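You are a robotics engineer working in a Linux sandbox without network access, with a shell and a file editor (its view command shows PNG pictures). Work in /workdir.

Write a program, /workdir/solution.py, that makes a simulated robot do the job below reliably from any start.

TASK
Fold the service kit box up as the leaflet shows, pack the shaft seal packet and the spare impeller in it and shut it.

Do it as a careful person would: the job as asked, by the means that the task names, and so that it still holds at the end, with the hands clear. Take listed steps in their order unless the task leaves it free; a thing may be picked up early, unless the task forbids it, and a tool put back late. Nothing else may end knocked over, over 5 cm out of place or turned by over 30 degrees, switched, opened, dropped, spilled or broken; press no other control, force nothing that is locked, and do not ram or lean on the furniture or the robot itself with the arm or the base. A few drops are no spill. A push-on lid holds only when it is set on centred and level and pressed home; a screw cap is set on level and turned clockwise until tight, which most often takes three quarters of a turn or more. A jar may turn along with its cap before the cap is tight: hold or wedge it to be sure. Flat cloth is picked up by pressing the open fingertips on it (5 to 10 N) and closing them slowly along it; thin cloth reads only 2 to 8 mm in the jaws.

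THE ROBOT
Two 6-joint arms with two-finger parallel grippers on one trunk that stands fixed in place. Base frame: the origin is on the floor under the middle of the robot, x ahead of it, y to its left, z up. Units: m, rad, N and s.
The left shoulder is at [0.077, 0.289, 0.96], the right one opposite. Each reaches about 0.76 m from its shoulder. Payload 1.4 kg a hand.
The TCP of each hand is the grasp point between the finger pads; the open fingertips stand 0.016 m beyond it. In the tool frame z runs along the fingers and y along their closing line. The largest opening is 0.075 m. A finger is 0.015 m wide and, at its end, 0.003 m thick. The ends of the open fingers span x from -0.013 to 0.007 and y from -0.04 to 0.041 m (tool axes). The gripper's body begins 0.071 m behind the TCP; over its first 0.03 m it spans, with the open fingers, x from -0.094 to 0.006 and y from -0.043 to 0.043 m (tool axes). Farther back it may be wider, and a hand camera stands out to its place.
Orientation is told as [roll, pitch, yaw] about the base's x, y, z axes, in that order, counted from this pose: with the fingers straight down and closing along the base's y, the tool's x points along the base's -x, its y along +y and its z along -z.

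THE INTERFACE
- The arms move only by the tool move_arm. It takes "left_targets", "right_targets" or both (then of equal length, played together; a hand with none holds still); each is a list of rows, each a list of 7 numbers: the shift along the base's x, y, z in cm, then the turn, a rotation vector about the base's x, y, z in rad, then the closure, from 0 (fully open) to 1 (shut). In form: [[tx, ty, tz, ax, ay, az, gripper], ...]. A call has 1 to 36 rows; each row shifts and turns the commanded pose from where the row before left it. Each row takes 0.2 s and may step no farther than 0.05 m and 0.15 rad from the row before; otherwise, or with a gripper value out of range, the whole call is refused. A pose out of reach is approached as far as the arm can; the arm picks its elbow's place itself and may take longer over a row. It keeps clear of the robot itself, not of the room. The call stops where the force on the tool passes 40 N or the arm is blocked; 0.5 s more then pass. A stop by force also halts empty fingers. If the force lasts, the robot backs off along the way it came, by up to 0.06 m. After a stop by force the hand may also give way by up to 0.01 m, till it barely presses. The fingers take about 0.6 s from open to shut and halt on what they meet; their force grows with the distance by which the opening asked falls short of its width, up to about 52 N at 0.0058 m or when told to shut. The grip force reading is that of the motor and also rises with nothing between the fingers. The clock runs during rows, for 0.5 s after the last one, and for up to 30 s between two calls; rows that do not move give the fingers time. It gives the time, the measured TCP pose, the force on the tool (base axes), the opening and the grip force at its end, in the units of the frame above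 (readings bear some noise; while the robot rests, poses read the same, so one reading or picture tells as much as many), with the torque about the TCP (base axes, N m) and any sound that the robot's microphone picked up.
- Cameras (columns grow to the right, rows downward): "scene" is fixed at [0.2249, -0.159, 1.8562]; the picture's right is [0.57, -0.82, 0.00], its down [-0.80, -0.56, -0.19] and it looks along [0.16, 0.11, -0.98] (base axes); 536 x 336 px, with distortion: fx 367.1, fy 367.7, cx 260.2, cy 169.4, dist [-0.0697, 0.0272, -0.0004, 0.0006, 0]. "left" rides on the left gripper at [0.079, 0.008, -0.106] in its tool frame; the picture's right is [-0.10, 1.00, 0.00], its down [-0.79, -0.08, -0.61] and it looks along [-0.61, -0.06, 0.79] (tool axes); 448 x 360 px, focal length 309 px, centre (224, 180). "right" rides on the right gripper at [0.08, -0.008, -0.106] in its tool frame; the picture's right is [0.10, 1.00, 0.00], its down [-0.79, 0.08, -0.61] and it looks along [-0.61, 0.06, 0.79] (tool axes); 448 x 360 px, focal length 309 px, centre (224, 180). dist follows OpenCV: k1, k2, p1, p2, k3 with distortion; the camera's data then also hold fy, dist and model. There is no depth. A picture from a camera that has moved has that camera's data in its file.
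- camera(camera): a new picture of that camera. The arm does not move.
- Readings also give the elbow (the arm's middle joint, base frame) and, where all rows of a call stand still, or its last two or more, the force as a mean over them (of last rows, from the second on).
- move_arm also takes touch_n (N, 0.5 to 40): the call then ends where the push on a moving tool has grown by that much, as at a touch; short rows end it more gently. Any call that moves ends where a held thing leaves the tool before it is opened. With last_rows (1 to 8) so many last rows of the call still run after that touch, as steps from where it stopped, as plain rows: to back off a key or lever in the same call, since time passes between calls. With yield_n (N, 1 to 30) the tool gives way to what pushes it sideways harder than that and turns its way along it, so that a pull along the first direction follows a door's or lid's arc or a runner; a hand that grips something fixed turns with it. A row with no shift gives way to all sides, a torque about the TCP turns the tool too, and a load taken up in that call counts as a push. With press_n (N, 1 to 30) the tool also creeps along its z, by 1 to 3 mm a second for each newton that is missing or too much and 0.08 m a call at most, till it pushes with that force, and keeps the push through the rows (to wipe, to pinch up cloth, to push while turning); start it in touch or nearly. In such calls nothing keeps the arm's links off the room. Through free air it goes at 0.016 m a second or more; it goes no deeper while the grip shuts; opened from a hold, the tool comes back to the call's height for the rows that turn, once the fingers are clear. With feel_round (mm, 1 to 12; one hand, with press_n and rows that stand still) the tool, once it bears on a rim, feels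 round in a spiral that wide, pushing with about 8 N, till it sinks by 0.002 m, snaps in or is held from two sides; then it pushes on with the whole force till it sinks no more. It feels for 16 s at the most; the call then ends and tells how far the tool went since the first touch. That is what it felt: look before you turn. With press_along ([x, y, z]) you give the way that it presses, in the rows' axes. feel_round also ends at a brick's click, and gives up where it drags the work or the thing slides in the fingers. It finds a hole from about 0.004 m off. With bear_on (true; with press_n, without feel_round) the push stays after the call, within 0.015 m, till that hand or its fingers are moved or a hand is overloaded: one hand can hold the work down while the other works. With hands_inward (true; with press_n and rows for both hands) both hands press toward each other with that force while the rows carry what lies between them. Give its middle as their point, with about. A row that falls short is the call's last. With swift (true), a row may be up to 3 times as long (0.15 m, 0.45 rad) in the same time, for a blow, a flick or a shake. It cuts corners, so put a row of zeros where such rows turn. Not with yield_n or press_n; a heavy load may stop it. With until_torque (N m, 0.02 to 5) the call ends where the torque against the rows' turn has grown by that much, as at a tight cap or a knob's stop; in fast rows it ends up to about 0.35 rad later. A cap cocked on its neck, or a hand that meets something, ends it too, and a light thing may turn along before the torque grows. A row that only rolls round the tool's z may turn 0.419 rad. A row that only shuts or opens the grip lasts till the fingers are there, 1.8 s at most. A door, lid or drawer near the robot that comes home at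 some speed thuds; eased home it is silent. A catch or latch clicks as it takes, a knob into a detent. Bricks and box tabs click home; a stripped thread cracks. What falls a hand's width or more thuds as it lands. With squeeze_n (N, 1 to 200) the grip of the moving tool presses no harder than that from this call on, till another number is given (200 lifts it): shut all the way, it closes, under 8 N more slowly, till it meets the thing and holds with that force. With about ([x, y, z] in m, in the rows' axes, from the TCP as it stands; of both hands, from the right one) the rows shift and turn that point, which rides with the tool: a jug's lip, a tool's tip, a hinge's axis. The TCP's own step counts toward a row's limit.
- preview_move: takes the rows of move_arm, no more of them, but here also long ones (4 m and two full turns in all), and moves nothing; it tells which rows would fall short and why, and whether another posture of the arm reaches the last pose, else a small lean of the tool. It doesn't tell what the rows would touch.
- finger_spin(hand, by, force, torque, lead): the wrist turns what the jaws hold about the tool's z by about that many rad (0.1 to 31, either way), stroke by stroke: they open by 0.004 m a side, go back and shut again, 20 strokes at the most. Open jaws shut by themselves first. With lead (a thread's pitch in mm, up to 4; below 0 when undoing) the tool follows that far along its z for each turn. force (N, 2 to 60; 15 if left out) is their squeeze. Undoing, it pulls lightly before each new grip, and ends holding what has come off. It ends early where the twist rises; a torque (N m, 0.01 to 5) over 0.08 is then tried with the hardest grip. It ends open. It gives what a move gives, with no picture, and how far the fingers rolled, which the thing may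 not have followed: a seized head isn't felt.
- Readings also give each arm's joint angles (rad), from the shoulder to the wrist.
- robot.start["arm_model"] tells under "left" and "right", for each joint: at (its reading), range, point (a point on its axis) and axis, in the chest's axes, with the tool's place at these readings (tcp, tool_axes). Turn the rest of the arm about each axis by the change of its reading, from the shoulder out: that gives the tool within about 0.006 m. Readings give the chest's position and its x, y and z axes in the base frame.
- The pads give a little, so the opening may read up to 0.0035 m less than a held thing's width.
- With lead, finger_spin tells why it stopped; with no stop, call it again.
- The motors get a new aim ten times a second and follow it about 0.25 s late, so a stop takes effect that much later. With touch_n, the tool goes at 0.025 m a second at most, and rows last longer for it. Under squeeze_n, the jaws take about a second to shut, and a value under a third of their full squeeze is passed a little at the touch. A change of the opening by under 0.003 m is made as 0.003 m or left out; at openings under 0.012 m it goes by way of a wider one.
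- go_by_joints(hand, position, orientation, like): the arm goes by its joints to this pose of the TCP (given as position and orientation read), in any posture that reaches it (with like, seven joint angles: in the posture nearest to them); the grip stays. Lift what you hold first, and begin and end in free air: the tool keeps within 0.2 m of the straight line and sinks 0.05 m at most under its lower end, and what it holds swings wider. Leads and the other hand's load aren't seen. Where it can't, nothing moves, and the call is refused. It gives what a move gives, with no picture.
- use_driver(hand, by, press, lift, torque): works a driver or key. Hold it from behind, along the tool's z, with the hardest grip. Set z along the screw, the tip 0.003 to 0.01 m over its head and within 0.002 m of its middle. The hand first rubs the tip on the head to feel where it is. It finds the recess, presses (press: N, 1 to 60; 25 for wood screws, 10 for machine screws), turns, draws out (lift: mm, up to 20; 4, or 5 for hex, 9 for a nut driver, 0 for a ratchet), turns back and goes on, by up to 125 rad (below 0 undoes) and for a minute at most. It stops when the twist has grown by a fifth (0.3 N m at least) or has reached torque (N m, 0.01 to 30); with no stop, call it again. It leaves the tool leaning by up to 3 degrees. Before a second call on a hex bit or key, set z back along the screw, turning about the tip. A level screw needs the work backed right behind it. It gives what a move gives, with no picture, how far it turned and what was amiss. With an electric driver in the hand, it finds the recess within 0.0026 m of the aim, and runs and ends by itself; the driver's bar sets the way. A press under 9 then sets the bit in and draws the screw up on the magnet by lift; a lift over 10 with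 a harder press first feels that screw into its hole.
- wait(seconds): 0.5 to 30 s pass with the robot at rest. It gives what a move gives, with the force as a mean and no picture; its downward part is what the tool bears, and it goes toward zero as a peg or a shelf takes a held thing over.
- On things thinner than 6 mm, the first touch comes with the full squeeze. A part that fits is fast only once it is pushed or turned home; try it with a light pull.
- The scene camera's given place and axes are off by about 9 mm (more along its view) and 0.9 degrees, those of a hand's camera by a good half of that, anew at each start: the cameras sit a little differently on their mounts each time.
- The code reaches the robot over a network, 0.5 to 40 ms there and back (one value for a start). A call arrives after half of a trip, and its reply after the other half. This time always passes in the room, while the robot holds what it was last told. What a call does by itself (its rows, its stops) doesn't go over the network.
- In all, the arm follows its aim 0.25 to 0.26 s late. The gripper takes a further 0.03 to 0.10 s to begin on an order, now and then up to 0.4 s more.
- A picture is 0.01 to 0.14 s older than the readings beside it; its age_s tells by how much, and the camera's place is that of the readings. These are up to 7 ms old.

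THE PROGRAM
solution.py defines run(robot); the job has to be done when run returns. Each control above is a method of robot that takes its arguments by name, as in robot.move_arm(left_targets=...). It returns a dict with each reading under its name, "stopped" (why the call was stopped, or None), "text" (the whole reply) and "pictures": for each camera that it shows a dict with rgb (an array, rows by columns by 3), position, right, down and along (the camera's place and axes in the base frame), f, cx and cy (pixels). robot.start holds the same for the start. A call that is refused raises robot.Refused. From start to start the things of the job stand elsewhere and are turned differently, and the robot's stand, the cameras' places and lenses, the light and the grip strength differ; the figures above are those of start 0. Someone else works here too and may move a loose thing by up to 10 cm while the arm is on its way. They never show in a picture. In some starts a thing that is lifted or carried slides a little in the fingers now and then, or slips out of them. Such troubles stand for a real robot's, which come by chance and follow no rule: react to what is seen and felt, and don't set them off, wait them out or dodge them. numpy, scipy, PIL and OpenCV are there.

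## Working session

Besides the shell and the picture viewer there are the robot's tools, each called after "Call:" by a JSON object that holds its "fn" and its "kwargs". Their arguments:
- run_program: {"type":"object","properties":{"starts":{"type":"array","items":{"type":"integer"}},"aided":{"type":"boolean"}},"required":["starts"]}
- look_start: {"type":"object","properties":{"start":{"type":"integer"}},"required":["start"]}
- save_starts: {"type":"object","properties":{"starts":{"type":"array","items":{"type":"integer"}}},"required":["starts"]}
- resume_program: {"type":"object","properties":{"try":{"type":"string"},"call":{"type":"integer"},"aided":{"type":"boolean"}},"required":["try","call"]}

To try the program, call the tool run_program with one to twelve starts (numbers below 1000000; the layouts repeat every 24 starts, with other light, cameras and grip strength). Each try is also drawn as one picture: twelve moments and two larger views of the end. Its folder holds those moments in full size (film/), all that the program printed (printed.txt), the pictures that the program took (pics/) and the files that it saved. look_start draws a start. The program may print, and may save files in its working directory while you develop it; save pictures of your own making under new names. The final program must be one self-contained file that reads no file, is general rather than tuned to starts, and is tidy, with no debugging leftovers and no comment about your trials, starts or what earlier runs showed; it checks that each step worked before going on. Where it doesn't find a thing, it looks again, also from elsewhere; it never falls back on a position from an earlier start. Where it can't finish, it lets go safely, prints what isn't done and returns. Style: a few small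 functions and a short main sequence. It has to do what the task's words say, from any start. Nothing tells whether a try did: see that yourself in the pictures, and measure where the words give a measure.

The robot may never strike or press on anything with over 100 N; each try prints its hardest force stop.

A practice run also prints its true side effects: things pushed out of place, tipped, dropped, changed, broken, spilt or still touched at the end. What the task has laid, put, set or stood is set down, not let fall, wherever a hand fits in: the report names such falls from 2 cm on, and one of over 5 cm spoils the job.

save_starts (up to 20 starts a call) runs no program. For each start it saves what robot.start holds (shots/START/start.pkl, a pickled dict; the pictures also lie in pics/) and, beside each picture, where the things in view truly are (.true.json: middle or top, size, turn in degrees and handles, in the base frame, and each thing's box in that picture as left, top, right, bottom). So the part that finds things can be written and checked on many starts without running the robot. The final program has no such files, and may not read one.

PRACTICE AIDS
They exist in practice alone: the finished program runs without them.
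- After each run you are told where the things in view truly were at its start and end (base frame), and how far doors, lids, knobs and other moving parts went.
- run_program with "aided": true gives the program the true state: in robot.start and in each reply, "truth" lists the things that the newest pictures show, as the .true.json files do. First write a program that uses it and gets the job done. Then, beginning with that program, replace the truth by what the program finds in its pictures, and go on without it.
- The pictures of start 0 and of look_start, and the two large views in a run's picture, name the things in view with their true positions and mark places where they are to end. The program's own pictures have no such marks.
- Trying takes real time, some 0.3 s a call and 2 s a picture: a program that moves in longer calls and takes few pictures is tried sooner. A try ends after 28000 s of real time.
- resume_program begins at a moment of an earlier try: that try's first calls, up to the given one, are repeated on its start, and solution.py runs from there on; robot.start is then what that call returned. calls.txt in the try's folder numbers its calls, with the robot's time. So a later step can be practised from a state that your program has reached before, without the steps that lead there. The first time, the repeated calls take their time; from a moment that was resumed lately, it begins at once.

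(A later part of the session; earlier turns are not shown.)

View /workdir/dev/out/m.png

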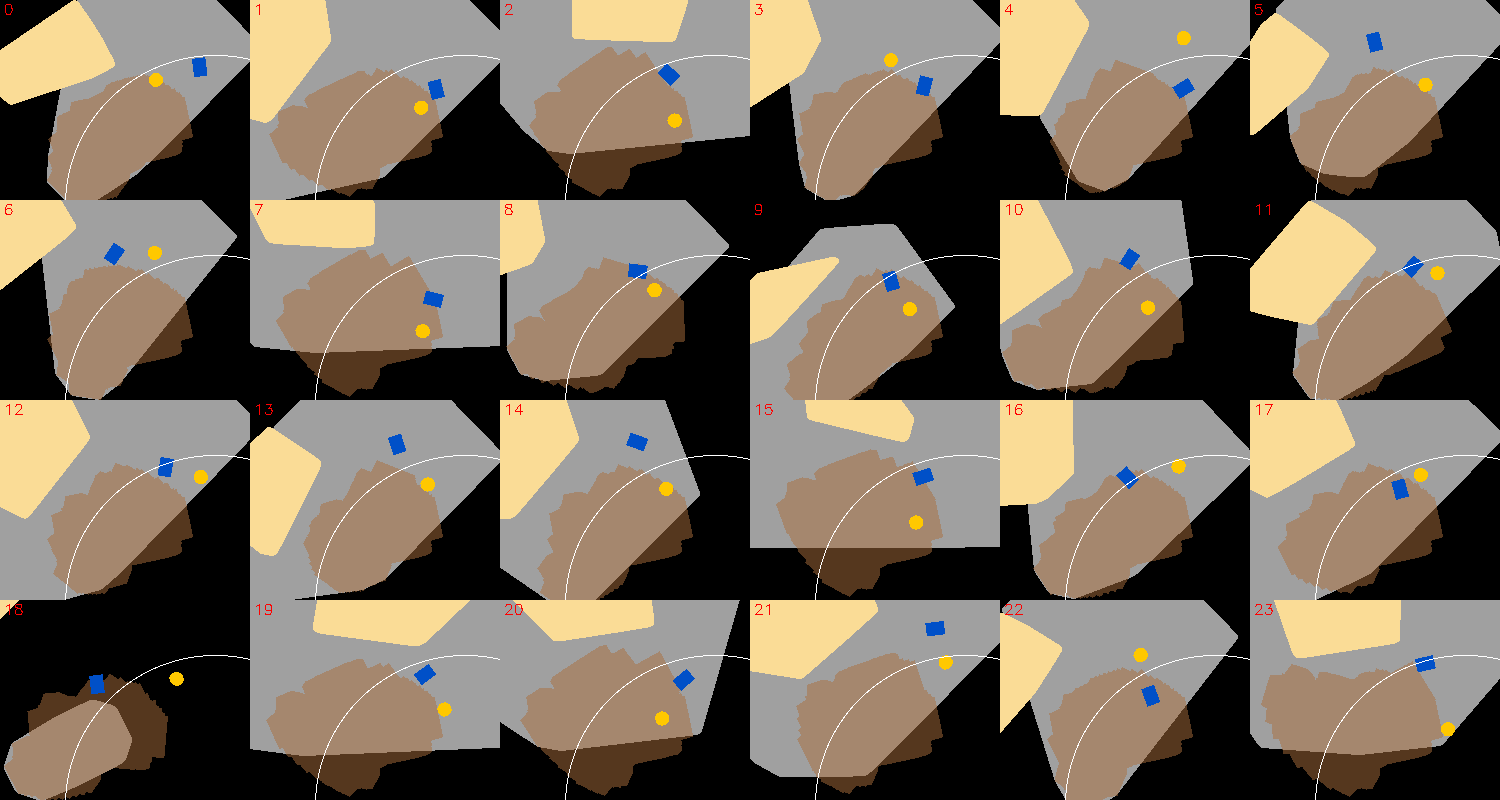

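```bash
cd /workdir; ls; ls dev; wc -l dev/p*.py; cat solution.py; cat dev/devkit.py
```

```text
dev
pics
runs
shots
solution.py
start0
__pycache__
ba21.pkl
cal21.pkl
ck
ctl.py
dbg.py
devkit.py
dry.py
exp_over.py
fit21.pkl
fitbody.py
fitguard.py
fitguard2.py
grid.pkl
grid.py
guardB.pkl
last.sh
lib.py
log.sh
mos.py
mosaic.py
ops.py
out
p1.py
p1b.py
p2.py
p3.py
p3_071.py
p3_073.py
p3_old.py
p3_pinch.py
p3_pump.py
p3_two.py
p4.py
p5.py
p6.py
plan.py
press21.pkl
probe_body.pkl
probe_pair.pkl
rect.py
scan.py
scan2.py
snap
sol_055.py
sol_058.py
sol_base.py
sol_guard.py
sol_lid.py
t1.py
t10.py
t11.py
t12.py
t13.py
t14.py
t15.py
t16.py
t17.py
t18.py
t19.py
t2.py
t3.py
t4.py
t5.py
t6.py
t7.py
t8.py
t9.py
tab.py
vis0.py
   507 dev/p1.py
   147 dev/p1b.py
   220 dev/p2.py
   636 dev/p3.py
   485 dev/p3_071.py
   531 dev/p3_073.py
   237 dev/p3_old.py
   309 dev/p3_pinch.py
   236 dev/p3_pump.py
   280 dev/p3_two.py
   208 dev/p4.py
   148 dev/p5.py
   218 dev/p6.py
    73 dev/plan.py
  4235 total
import sys; sys.path.insert(0,'/workdir/dev')
from p6 import *
from devkit import *
def dbg(g,tag,h=''):
    if tag.startswith(SNAP): g.picture(h)
    if not tag.startswith(QUIET): show(g,tag,h[:1])
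QUIET=("bear","swept")
SNAP=("none",)
Rig.debug=dbg
def trueitem(g,n):
    t=g.robot.T[{'packet':'shaft seal packet','impeller':'spare impeller'}[n]]; return np.array(t['centre'])*1000,t['yaw'],t['tilt']
def surv(g):
    survey(g); print('items',[(g.items[n][0]-trueitem(g,n)[0])[:2] for n in SIZES],'shift',g.scene_shift)
def run(robot): staged(robot,Rig,[surv])
import sys,os,pickle,glob,time,numpy as np,cv2
np.set_printoptions(precision=1,suppress=True,linewidth=220)
SHORT={'left side':'side-','right side':'side+','left front ear':'front ear-','right front ear':'front ear+','left back ear':'back ear-','right back ear':'back ear+',
 'front wall':'front','wall top':'top','inner wall':'inner','back wall':'back','lid':'lid','lid flap':'flap','left lid wing':'wing-','right lid wing':'wing+'}
AB={'side-':'s-','side+':'s+','front ear-':'fe-','front ear+':'fe+','back ear-':'be-','back ear+':'be+','front':'fr','top':'tp','inner':'in','back':'bk','lid':'ld','flap':'fl','wing-':'w-','wing+':'w+'}
class Spy:
    "wraps the robot: counts calls, keeps the truth"
    def __init__(s,robot):
        s.r=robot; s.start=robot.start; s.Refused=robot.Refused; s.T={}; s.n=0; s.pics=[]; s.take(robot.start)
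    def take(s,r):
        if 'clock' in r: s.clock=r['clock']
        if 'left_position' in r: s.last=r
        t=r.get('truth',[]); t=t if isinstance(t,list) else t['things']
        for x in t: n=x['name'].replace('service kit box ',''); s.T[SHORT.get(n,n)]=x
    def __getattr__(s,k):
        f=getattr(s.r,k)
        def g(**kw):
            r=f(**kw); s.n+=1; s.take(r)
            if k!='preview_move':
                odd=[l for l in r['text'].split('\n') if l and not l.startswith(('stops so far','left_','right_','clock','chest','left joints','right joints'))]
                if odd and k!='camera': print('   !',s.n,str(odd)[:300])
            if k=='camera': s.pics.append(dict(n=s.n,cam=kw['camera'],pic=r['pictures'][kw['camera']],r={a:b for a,b in s.last.items() if a.startswith(('left_','right_'))},T=dict(s.T)))
            return r
        return g
    def ang(s,n): return s.T[n]['now']
    def box(s): b=s.T['service kit box']; return np.array(b['centre'])*1000,b['yaw']
def show(rig,tag,hands='',est=False):
    s=rig.robot; o=[f'{s.n} {tag}']
    for h,a in rig.arms.items():
        if h[0] in hands: o.append(f"{h[0]}:"+'%.0f,%.0f,%.0f'%tuple(rig.at(h)[0])+' P%.0f,%.0f,%.0f'%tuple(rig.push(h))+f" w{a.opening:.1f} g{s.last[h+'_grasp_force']:.0f}")
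    if 'service kit box' in s.T:
        c,y=s.box(); b=np.r_[c,y,s.T['service kit box']['tilt']]; old=s.__dict__.setdefault('old',{})
        if est or np.abs(b-old.get('b',0)).max()>2.5: o.append(f"box{c.round().astype(int)} {y:.0f} t{b[4]:.0f}"); old['b']=b
        for n,t in s.T.items():
            if 'now' in t and (abs(t['now']-old.get(n,0))>1 or est and abs(t['now'])>1.5): o.append(f"{AB[n]}={t['now']:.0f}"); old[n]=t['now']
    if est: o.append(f"| est{rig.belief.x[:4]} "+' '.join(f"{AB[n]}={rig.belief.angle(n):.0f}" for n in AB if abs(rig.belief.angle(n))>0.9))
    print(*o)
def key(r): return f"{r['clock']:.1f}_"+'_'.join(f'{v:.3f}' for v in list(r['left_position'])+list(r['right_position']))
def staged(robot,Rig,stages):
    "runs the stages; after each one a checkpoint is saved, which a resumed run picks up"
    sys.stdout=open('log.txt','w',buffering=1)
    spy=Spy(robot); first=0; rig=None
    if robot.start['clock']>0:
        best=None
        for f in glob.glob('/workdir/dev/ck/*.key'):
            v=np.loadtxt(f); d=abs(v[0]-spy.clock)*0.003+np.abs(v[1:]-np.r_[spy.last['left_position'],spy.last['right_position']]).sum()
            if best is None or d<best[0]: best=(d,f)
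        print('resume',best); rig,name,spy.T,spy.n=pickle.load(open(best[1][:-4]+'.pkl','rb')); rig.robot=spy; spy.take(robot.start); rig.note(robot.start)
        for h,a in rig.arms.items(): a.cal=rig.belief.x[rig.belief.CAL[h]]
        first=[f.__name__ for f in stages].index(name)+1
    else: rig=Rig(spy)
    try:
        for f in stages[first:]:
            f(rig); spy.take(spy.wait(seconds=0.5)); show(rig,'== '+f.__name__,est=True)
            rig.robot=None; p=f"/workdir/dev/ck/{os.path.basename(os.getcwd())}_{f.__name__}"
            pickle.dump((rig,f.__name__,spy.T,spy.n),open(p+'.pkl','wb')); rig.robot=spy
            np.savetxt(p+'.key',np.r_[spy.clock,spy.last['left_position'],spy.last['right_position']])
    except Exception:
        import traceback; print(traceback.format_exc()[-1500:]); show(rig,'failed','lr',True)
    pickle.dump(spy.pics,open('pics.pkl','wb'))
```

```bash
cd /workdir; cat dev/p1.py
```

```text
"""Fold the service kit box, pack the seal packet and the impeller in it, and shut it.

Lengths are in mm, angles in degrees (joint angles in rad), forces in N. The box frame has its origin on the
table under the middle of the base, X toward a side wall, Y toward the lid and Z up.
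"""
import cv2
import numpy as np
from scipy.ndimage import gaussian_filter, map_coordinates
from scipy.spatial.transform import Rotation

DEG = np.pi / 180
X, Y, Z = np.eye(3)
HANDS = ("left", "right")
TABLE = 740.0


class Stuck(Exception):
    """A step cannot be completed."""


# ---------------------------------------------------------------- geometry

def vec(*v):
    return np.array(v, float)


def unit(v):
    return v / np.linalg.norm(v, axis=-1, keepdims=True)


def expm(v):
    return Rotation.from_rotvec(v).as_matrix()


def logm(R):
    return Rotation.from_matrix(R).as_rotvec()


def turn(axis, degrees):
    return expm(axis * degrees * DEG)


def heading(degrees):
    return vec(np.cos(degrees * DEG), np.sin(degrees * DEG), 0)


def upright(camera_side):
    """Tool axes with the fingers straight down and the camera toward the given heading."""
    x = heading(camera_side)
    return np.stack([x, np.cross(-Z, x), -Z], 1)


class View:
    """A pinhole camera with its picture."""

    def __init__(self, picture, position=None, axes=None):
        self.rgb = picture["rgb"].astype(np.float32)
        self.position = 1000 * np.array(picture["position"]) if position is None else position
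        self.axes = np.stack([picture[k] for k in ("right", "down", "along")], 1) if axes is None else axes
        self.focal = vec(picture["f"], picture.get("fy", picture["f"]))
        self.centre = vec(picture["cx"], picture["cy"])
        self.dist = picture.get("dist")

    def project(self, points):
        local = (points - self.position) @ self.axes
        xy = local[..., :2] / np.maximum(local[..., 2:], 1)
        if self.dist is not None:
            k1, k2, p1, p2, k3 = self.dist[:5]
            x, y = xy[..., 0], xy[..., 1]
            r2 = np.minimum(x * x + y * y, 2)
            radial = 1 + r2 * (k1 + r2 * (k2 + r2 * k3))
            xy = np.stack([x * radial + 2 * p1 * x * y + p2 * (r2 + 2 * x * x),
                           y * radial + 2 * p2 * x * y + p1 * (r2 + 2 * y * y)], -1)
        return xy * self.focal + self.centre


def tones(view):
    """Warmth (red over blue) and lightness of every pixel, as logarithms."""
    level = np.log(gaussian_filter(view.rgb, (0.7, 0.7, 0)) + 4)
    return level[..., 0] - level[..., 2], level.mean(2)


def peak(before, middle, after):
    """Where a parabola through three values has its top, counted from the middle one."""
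    return np.clip(0.5 * (before - after) / np.minimum(before - 2 * middle + after, -1e-6), -1, 1)


def sample(image, uv, outside=0.0):
    return map_coordinates(image, [uv[..., 1], uv[..., 0]], order=1, cval=outside)


# ---------------------------------------------------------------- the blank

CARD = 3.0
SIDE, EAR, END, LID, FLAP, WING = 86.5, 73.2, 76.6, 129.7, 272.0, 82.0


def blank_panels():
    """name: (parent, point on the crease, folding axis, outline), all as the blank lies flat."""
    def both(half):
        return half + [(-x, y) for x, y in half[::-1]]

    panels = {
        "base": (None, (0, 0), X, both([(SIDE, -END), (SIDE, END)])),
        "front": ("base", (0, -END), -X, both([(88, -129.6), (88, -END)])),
        "top": ("front", (0, -129.6), -X, both([(86, -136.5), (86, -129.6)])),
        "inner": ("top", (0, -136.5), -X, both([(81.2, -185.8), (84.4, -136.5)])),
        "back": ("base", (0, END), X, both([(88, END), (88, LID)])),
        "lid": ("back", (0, LID), X, both([(WING, LID), (WING, FLAP)])),
        "flap": ("lid", (0, FLAP), X, both([(74, FLAP), (62, 316.7)])),
    }
    for m, tag in ((1, "+"), (-1, "-")):
        panels["side" + tag] = ("base", (m * SIDE, 0), -m * Y,
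                                [(m * x, y) for x, y in ((SIDE, -EAR), (140, -EAR), (140, EAR), (SIDE, EAR))])
        for n, end in ((-1, "front"), (1, "back")):
            outline = ((90, EAR), (138, EAR), (138, 112), (128, 132), (90, 132))
            panels[f"{end} ear{tag}"] = ("side" + tag, (0, n * EAR), n * X, [(m * x, n * y) for x, y in outline])
        outline = ((WING, 135.5), (92, 137.5), (103, 146), (116, 163.5), (127.5, 184), (127.5, 247), (WING, 265.5))
        panels["wing" + tag] = ("lid", (m * WING, 0), -m * Y, [(m * x, y) for x, y in outline])
    return panels


PANELS = blank_panels()
NAMES = list(PANELS)


def blank_edges(spacing=4.0):
    """Points along the outlines, less the inner wall's tabs, with the outline's direction and the panel."""
    rows = []
    for i, (name, (_, _, _, outline)) in enumerate(PANELS.items()):
        for a, b in zip(np.array(outline), np.roll(outline, -1, 0)):
            for u in np.arange(3, np.linalg.norm(b - a) - 2, spacing):
                x, y = a + u * unit(b - a)
                if not (y < -185 and 27 < abs(x) < 68):
                    rows.append([x, y, CARD / 2, *unit(b - a), 0, i])
    rows = np.array(rows)
    return rows[:, :3], rows[:, 3:6], rows[:, 6].astype(int)


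EDGE_POINT, EDGE_ALONG, EDGE_PANEL = blank_edges()
PRISMS = [np.array([(x, y, z) for x, y in outline for z in (0, CARD)]) for *_, outline in PANELS.values()]
MOVES = np.eye(len(NAMES), dtype=bool)
for _i, (_parent, *_) in enumerate(PANELS.values()):
    if _parent:
        MOVES[_i] |= MOVES[NAMES.index(_parent)]


def fold_up(origin, yaw, angles):
    """Rotation and shift of every panel, and point and axis of its crease, for the given crease angles."""
    rotations, shifts, points, axes = [], [], [], []
    for (parent, point, axis, _), angle in zip(PANELS.values(), angles):
        i = NAMES.index(parent) if parent else None
        R, t = (rotations[i], shifts[i]) if parent else (turn(Z, yaw), origin)
        point = vec(*point, CARD / 2)
        points.append(R @ point + t)
        axes.append(R @ axis)
        rotations.append(R @ turn(axis, angle if parent else 0))
        shifts.append(points[-1] - rotations[-1] @ point)
    return tuple(map(np.array, (rotations, shifts, points, axes)))


def box_hulls(origin, yaw, angles):
    """The corners of every panel."""
    return [prism @ R.T + t for R, t, prism in zip(*fold_up(origin, yaw, angles)[:2], PRISMS)]


# ---------------------------------------------------------------- the arms

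LINKS = np.array([[0, 0, 0], [20, 0, 0], [0, 0, 264], [-60, 0, 245], [0, 0, 74], [0, 0, 0]], float)
JOINT_AXES = np.array([Z, Y, Y, Y, X, Z])
WRIST_TO_TCP = vec(44, 0, 166.3)
JOINT_LOW = vec(-2.58, -1.53, 0.3, -1.536, -1.53, -2.059)
JOINT_HIGH = vec(2.58, 2.05, 3.05, 1.536, 1.53, 2.059)
STIFFNESS = 1000 * vec(80, 80, 80, 10, 10, 10)
FRICTION = vec(0.003, 0.013, 0.009, 0.007, 0.0085, 0.007)
DROOP = vec(0, 0.003, -0.007, 0.003, 0, 0)
TIP = vec(0, 0, 16)
OPEN = 75.0


def chain(shoulder, joints):
    """TCP, tool axes, and the axis and a point of every joint, for any number of postures."""
    turns = expm((JOINT_AXES * joints[..., None]).reshape(-1, 3)).reshape(*joints.shape, 3, 3)
    R, p, axes, points = np.broadcast_to(np.eye(3), turns[..., 0, :, :].shape), shoulder, [], []
    for k in range(6):
        p = p + R @ LINKS[k]
        axes.append(R @ JOINT_AXES[k])
        points.append(p)
        R = R @ turns[..., k, :, :]
    return p + R @ WRIST_TO_TCP, R, np.stack(axes, -2), np.stack(points, -2)


def solve(shoulder, tcp, R):
    """Joint angles for any number of poses, and the margin (rad) that each keeps to the arm's limits."""
    wrist = tcp - R @ WRIST_TO_TCP - shoulder
    swing = np.arctan2(wrist[..., 1], wrist[..., 0])
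    c, s = np.cos(swing)[..., None], np.sin(swing)[..., None]
    ahead, aside = c * R[..., 0, :] + s * R[..., 1, :], c * R[..., 1, :] - s * R[..., 0, :]
    pitch = np.arctan2(ahead[..., 2], R[..., 2, 2]) % (2 * np.pi)
    out = np.hypot(wrist[..., 0], wrist[..., 1]) - LINKS[1, 0] - LINKS[4, 2] * np.sin(pitch)
    up = wrist[..., 2] - LINKS[4, 2] * np.cos(pitch)
    upper, fore = LINKS[2, 2], np.linalg.norm(LINKS[3])
    stretch = (out ** 2 + up ** 2 - upper ** 2 - fore ** 2) / (2 * upper * fore)
    bend = np.arccos(np.clip(stretch, -1, 1))
    lift = np.arctan2(out, up) - np.arctan2(fore * np.sin(bend), upper + fore * np.cos(bend))
    elbow = bend - np.arctan2(LINKS[3, 0], LINKS[3, 2])
    joints = np.stack([swing, lift, elbow, pitch - lift - elbow, -np.arcsin(np.clip(aside[..., 2], -1, 1)),
                       np.arctan2(aside[..., 0], aside[..., 1])], -1)
    margin = np.minimum(joints - JOINT_LOW, JOINT_HIGH - joints).min(-1)
    return joints, np.minimum(margin, 2 * (0.98 - stretch))


# balls that cover an open hand, from its TCP: fingers, body, camera; the last five radii are for wrist and arm
BALLS = np.array([[0, 38, 6], [0, -38, 6], [-31, 35, -51], [-31, -35, -51], [-52, 0, -82], [-40, 0, -142],
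                  [88, 0, -122], [25, 0, -118]], float)
RADII = vec(10, 10, 37, 37, 55, 38, 22, 18, 44, 54, 48, 98, 48)


def other(name):
    return HANDS[name == "left"]


def balls_of(shoulder, joints, opening):
    tcp, R, axes, points = chain(shoulder, joints)
    hand = tcp[..., None, :] + (opening / OPEN * Y + X + Z) * BALLS @ R.swapaxes(-1, -2)
    root, elbow, knuckle, wrist = (points[..., k, :] for k in range(1, 5))
    arm = [0.16 * knuckle + 0.84 * wrist - 70 * axes[..., 4, :], knuckle, 0.43 * elbow + 0.57 * knuckle,
           elbow + 0.31 * np.cross(knuckle - elbow, axes[..., 2, :]), (root + elbow) / 2]
    return np.concatenate([hand, np.stack(arm, -2)], -2)


def gravity_load(shoulder, joints):
    """The weight's torque on each joint, scaled to about one."""
    tcp, R, axes, points = chain(shoulder, joints)
    masses = ((1.0, points[1:3].mean(0), 2), (1.0, points[2:4].mean(0), 3), (0.85, points[4], 4),
              (0.7, tcp + R @ vec(-40, 0, -110), 6))
    torque = sum((np.arange(6) < n) * np.sum(np.cross(at - points, -9.81 * kg * Z) * axes, 1) for kg, at, n in masses)
    return torque / vec(1000, 6000, 3000, 1000, 1000, 1000)


class Arm:
    """One arm: its readings, its calibration, and the rows that bring a point of the hand to a goal."""

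    # joint offsets, sag of four joints, camera shift and camera turn
    SPREAD = np.r_[[1.3 * DEG] * 3, [2 * DEG] * 3, [0.5 * DEG] * 4, [5.0] * 3, [0.5 * DEG] * 3]
    USUAL = np.r_[[0] * 6, vec(0.5, 0.2, 1.0, 1.0) * DEG, [0] * 6]

    def __init__(self, name, start, calibration):
        self.name, self.cal = name, calibration
        self.shoulder = 1000 * np.array(start["chest position"]) + vec(60, 300 if name == "left" else -300, 0)
        self.read(start)
        tcp, R = chain(self.shoulder, self.joints)[:2]
        view = View(start["pictures"][name])
        self.mount = (view.position - tcp) @ R, R.T @ view.axes
        self.point, self.width = TIP, self.opening
        self.fingers = None
        self.rest()

    def read(self, reply):
        R = Rotation.from_euler("xyz", reply[self.name + "_orientation"]).as_matrix() @ upright(180)
        self.joints = solve(self.shoulder, 1000 * np.array(reply[self.name + "_position"]), R)[0]
        self.opening = 1000 * reply[self.name + "_gripper_width"]

    def rest(self):
        """Take the measured posture as the commanded one."""
        self.aim, self.sent = self.joints, self.joints
        self.sliding, self.force = np.zeros(6), np.zeros(3)

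    def slack(self, joints):
        return self.cal[:6] + np.r_[0, self.cal[6:10], 0] * gravity_load(self.shoulder, joints)

    def pose(self, joints=None):
        """Where the chosen point of the hand truly is, and the tool axes."""
        joints = self.joints if joints is None else joints
        tcp, R = chain(self.shoulder, joints + self.slack(joints))[:2]
        return tcp + R @ self.point, R

    def camera(self):
        """Place and axes of the hand camera, and how both change with the calibration."""
        tcp, R, axes, points = chain(self.shoulder, self.joints + self.slack(self.joints))
        position = tcp + R @ (self.mount[0] + self.cal[10:13])
        twists = np.c_[np.cross(axes, position - points), axes]
        sag = (twists * gravity_load(self.shoulder, self.joints)[:, None])[1:5]
        change = np.r_[twists, sag, np.kron(np.eye(2), R.T)]
        return position, R @ expm(self.cal[13:16]) @ self.mount[1], change.T

    def push(self):
        """The force that the hand exerts, from how far the joints are held back."""
        tcp, R, axes, points = chain(self.shoulder, self.joints)
        lever = np.cross(axes, tcp + R @ self.point - points) / (STIFFNESS * FRICTION)[:, None]
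        lag = (self.sent - self.joints - DROOP) / FRICTION - 0.7 * self.sliding
        return np.linalg.lstsq(lever, lag, rcond=None)[0]

    def row(self, p, R, force, width):
        """Rows toward a true pose, led by what friction and the wanted force will hold the joints back."""
        joints, margin = solve(self.shoulder, p - R @ self.point, R)
        if margin < -0.25:
            raise Stuck(f"a pose is out of the {self.name} arm's reach")
        _, _, axes, points = chain(self.shoulder, joints)
        aim = joints - self.slack(joints)
        self.sliding = np.clip(self.sliding + (aim - self.aim) / 0.004, -1, 1)
        lead = np.cross(axes, p - points) @ force / STIFFNESS + FRICTION * self.sliding + DROOP
        sent = np.clip(aim + lead, JOINT_LOW + 0.01, JOINT_HIGH - 0.01)
        (p0, R0), (p1, R1) = chain(self.shoulder, self.sent)[:2], chain(self.shoulder, sent)[:2]
        self.aim, self.sent, self.force, self.width = aim, sent, force, width
        step = np.r_[(p1 - p0) / 10, logm(R1 @ R0.T)]
        count = int(max(np.linalg.norm(step[:3]) / 4.9, np.linalg.norm(step[3:]) / 0.148)) + 1
        return [[*map(float, step / count), float(np.clip(1 - width / OPEN, 0, 1))]] * count


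def finger_hull(side, opening):
    """Corners of one finger in the tool frame."""
    corners = [(6, 0, 16), (-6, 0, 16), (6, 3, 16), (-6, 3, 16), (7, 0, -65), (7, 32, -42), (7, 32, -65),
               (-70, 0, -42), (-70, 32, -42)]
    return np.array(corners, float) * [1, side, 1] + side * opening / 2 * Y


def hand_hulls(arm):
    """Convex pieces that cover the hand and the forearm, in the base frame."""
    tcp, R, _, points = chain(arm.shoulder, arm.joints + arm.slack(arm.joints))
    cube = np.array([[x, y, z] for x in (-1, 1) for y in (-1, 1) for z in (-1, 1)], float)
    hulls = [tcp + finger_hull(side, arm.opening) @ R.T for side in (1, -1)]
    hulls.append(tcp + (vec(-44, 0, -115) + cube * [52, 58, 55]) @ R.T)
    hulls.append(tcp + (vec(50, 0, -125) + cube * [60, 25, 25]) @ R.T)
    return hulls + [np.r_[a + 40 * cube, b + 40 * cube] for a, b in zip(points[1:4], points[2:5])]


def covered(view, hulls, margin):
    """The pixels that convex pieces hide, widened by a margin."""
    mask = np.zeros(view.rgb.shape[:2], np.uint8)
    for hull in hulls:
        hull = np.concatenate([hull, (hull[:, None] + hull[None]).reshape(-1, 3) / 2])
        hull = hull[(hull - view.position) @ view.axes[:, 2] > 15]
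        if len(hull):
            cv2.fillConvexPoly(mask, cv2.convexHull((16 * view.project(hull)).astype(np.int32)), 1, shift=4)
    return cv2.dilate(mask, cv2.getStructuringElement(cv2.MORPH_ELLIPSE, (2 * margin + 1,) * 2)) > 0


# ---------------------------------------------------------------- what is known of the box and the arms

class Belief:
    """A Kalman estimate of the box's place, its crease angles and both arms' calibration, fed by pictures."""

    PLACE, ANGLES = slice(0, 4), slice(4, 4 + len(NAMES))
    CAL = {"left": slice(ANGLES.stop, ANGLES.stop + 16), "right": slice(ANGLES.stop + 16, ANGLES.stop + 32)}

    def __init__(self, start):
        self.x = np.r_[0, 0, TABLE, 0, np.zeros(len(NAMES)), Arm.USUAL, Arm.USUAL]
        self.cov = np.diag(np.r_[15, 15, 3, 3, np.full(len(NAMES), 0.05), Arm.SPREAD, Arm.SPREAD] ** 2)
        self.arms = {name: Arm(name, start, self.x[self.CAL[name]]) for name in HANDS}

    @property
    def origin(self):
        return self.x[:3].copy()

    @property
    def axes(self):
        return turn(Z, self.x[3])

    @property
    def pose(self):
        return self.x[[0, 1, 3]]

    @property
    def angles(self):
        return self.x[self.ANGLES]

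    def place_box(self, place, yaw):
        """Adopt a rough place."""
        self.x[:2], self.x[3] = place[:2], yaw
        self.loosen(6, 2)

    def angle(self, name):
        return self.x[self.ANGLES][NAMES.index(name)]

    def expect(self, name, angle, spread):
        """Replace what is known of a crease."""
        i = self.ANGLES.start + NAMES.index(name)
        self.x[i], self.cov[i], self.cov[:, i] = angle, 0, 0
        self.cov[i, i] = spread ** 2

    def loosen(self, shift, twist):
        """Allow for the box having slid."""
        self.cov[self.PLACE, self.PLACE] += np.diag(vec(shift, shift, 0, twist) ** 2)

    def folded(self):
        return fold_up(self.origin, self.x[3], self.x[self.ANGLES])

    def outline(self):
        rotations, shifts = self.folded()[:2]
        return np.einsum("nij,nj->ni", rotations[EDGE_PANEL], EDGE_POINT) + shifts[EDGE_PANEL]

    def hand_view(self, name, picture, jitter=np.zeros(6)):
        position, axes, _ = self.arms[name].camera()
        return View(picture, position + jitter[:3], expm(jitter[3:]) @ axes)

    def motion_in(self, view, name, points):
        """How the pixels of fixed points move with the state and with the camera's own jitter."""
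        pixel = np.stack([view.project(points + 0.01 * e) - view.project(points) for e in np.eye(3)], -1) / 0.01
        jitter = -np.concatenate([pixel, np.cross((points - view.position)[:, None], pixel)], -1)
        state = np.zeros((len(points), 2, len(self.x)))
        state[..., self.CAL[name]] = jitter @ self.arms[name].camera()[2]
        return pixel, np.concatenate([state, jitter], -1)

    def see_fingertips(self, name, pictures):
        """Fix the camera's mount by the tips of the open fingers, which stay dark in every picture."""
        arm = self.arms[name]
        brightest = np.max([gaussian_filter(p["rgb"].mean(2), 0.6) for p in pictures], 0)
        tips = np.array([[5.5, side * 39.5, 16] for side in (1, -1)])

        def pixels(cal):
            return View(pictures[0], arm.mount[0] + cal[10:13], expm(cal[13:16]) @ arm.mount[1]).project(tips).ravel()

        found = []
        for u, v in pixels(np.zeros(16)).reshape(2, 2).astype(int):
            patch = brightest[v - 55:v + 75, u - 55:u + 55]
            level = (np.percentile(patch, 3) + np.percentile(patch[:15], 50)) / 2
            labels = cv2.connectedComponents((patch < level).astype(np.uint8))[1]
            finger = np.isin(labels, labels[-1][labels[-1] > 0])
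            top = np.flatnonzero(finger.sum(1) >= 2)
            if not len(top) or top[0] < 3:
                return False
            rows = slice(top[0] - 1, top[0] + 3)
            column = np.nonzero(finger[rows])[1].mean()
            profile = sample(patch, np.c_[np.full(50, column), top[0] - 3 + np.arange(50) / 10])
            found += [u - 55 + column, v - 55 + top[0] - 3 + np.argmax(profile < level) / 10]
        for _ in range(1):
            H = np.zeros((4, len(self.x)))
            H[:, self.CAL[name]] = np.stack([pixels(arm.cal + 1e-4 * e) - pixels(arm.cal) for e in np.eye(16)], 1) / 1e-4
            gain = self.cov @ H.T @ np.linalg.inv(H @ self.cov @ H.T + 0.5 ** 2 * np.eye(4))
            self.x += gain @ (found - pixels(arm.cal))
            self.cov -= gain @ H @ self.cov
        return True

    def visible_edges(self, view, hidden):
        """Points of the box's silhouette that this camera sees, with their pixels, image normals and panels."""
        R = np.tile(self.folded()[0][EDGE_PANEL], (2, 1, 1))
        along, face = np.einsum("nij,nj->ni", R, np.r_[EDGE_ALONG, -EDGE_ALONG]), R[:, :, 2]
        points = np.tile(self.outline(), (2, 1))
        outward = np.cross(along, points - view.position)
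        points += CARD / 2 * np.sign(np.sum(outward * face, 1, keepdims=True)) * face
        uv = view.project(points)
        normal = unit((view.project(points + 0.1 * along) - uv)[:, ::-1] * [1, -1] + 1e-9)
        box = covered(view, box_hulls(self.origin, self.x[3], self.angles), 0).astype(np.float32)
        seen = ((points - view.position) @ view.axes[:, 2] > 40) & (sample(hidden, uv, 1) < 0.5)
        seen &= sample(box, uv + 2.2 * normal) + sample(box, uv + 8 * normal) < 0.3
        return points[seen], uv[seen], normal[seen], np.tile(EDGE_PANEL, 2)[seen]

    def see_box(self, name, picture):
        """Fit the box's outline to a hand camera's picture. Returns the share of the outline that agrees."""
        n = len(self.x)
        drift = np.zeros(n)
        drift[self.CAL[name]][:6] = 0.04 * DEG
        prior = np.r_[self.x, np.zeros(6)]
        information = np.linalg.inv(np.pad(self.cov + np.diag(drift ** 2), (0, 6))
                                    + np.diag(np.r_[np.zeros(n), [0.6] * 3, [0.12 * DEG] * 3] ** 2))
        state, cov = prior.copy(), np.linalg.inv(information)
        view = self.hand_view(name, picture)
        own = self.arms[name]
        other = self.arms[HANDS[name == "left"]]
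        hidden = covered(view, hand_hulls(own)[:3], 8) | covered(view, hand_hulls(other), 8)
        hidden = hidden.astype(np.float32)
        brown = np.minimum(tones(view)[0], 0.55)
        for shrink in (1, 0.8, 0.6, 0.4, 0.25, 0.15, 0.08, 0.04, 0.02):
            view = self.hand_view(name, picture, state[n:])
            points, uv, normal, panel = self.visible_edges(view, hidden)
            if len(points) < 10:
                break
            pixel, H = self.motion_in(view, name, points)
            _, _, creases, axes = self.folded()
            H[..., :3] = pixel
            H[..., 3] = np.einsum("nij,nj->ni", pixel, np.cross(Z, points - self.origin)) * DEG
            swing = np.cross(axes, points[:, None] - creases) * MOVES[panel][..., None] * DEG
            H[..., self.ANGLES][..., 1:] = np.einsum("nij,nkj->nik", pixel, swing[:, 1:])
            H = np.einsum("ni,nik->nk", normal, H)
            reach = np.clip(3 * shrink * np.sqrt(np.sum(H @ cov * H, 1)), 3, 60)
            offset, strength = nearest_edge(brown, hidden, uv, normal, reach)
            found = strength > 0.1
            step = np.zeros(n + 6)
            for k in range(10):
                scale = np.maximum(0.7, reach * (1 if k < 2 else 0.2))
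                weight = found / (1 + ((offset - H @ step) / scale) ** 2) ** 2 / (reach / 2) ** 2
                total = information + (H.T * weight) @ H
                step = np.linalg.solve(total, (H.T * weight) @ offset - information @ (state - prior))
            state += step
            self.x[:] = state[:n]
        else:
            agree = found & (np.abs(offset - H @ step) < 1.5)
            self.last_fit = view, uv, agree
            if agree.mean() > 0.4:
                self.cov = np.linalg.inv(total)[:n, :n]
                return agree.mean()
        self.x[:] = prior[:n]
        return 0.0


def nearest_edge(image, hidden, uv, normal, reach):
    """Offset and size of the clearest drop in the image along each normal, near ones preferred."""
    steps = np.arange(-reach.max() - 2, reach.max() + 2.1, 0.5)
    line = uv[:, None] + normal[:, None] * steps[:, None]
    values, blocked = sample(image, line), sample(hidden, line, 1) > 0
    drop = np.where(blocked[:, :-6] | blocked[:, 6:], 0, values[:, :-6] - values[:, 6:])
    steps = steps[3:-3]
    away = np.abs(steps) / reach[:, None]
    best = np.clip(np.where(away <= 1, drop * (1 - 0.4 * away), -1).argmax(1), 1, len(steps) - 2)
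    around = [drop[np.arange(len(uv)), best + k] for k in (-1, 0, 1)]
    return steps[best] + 0.5 * peak(*around), around[1]
```

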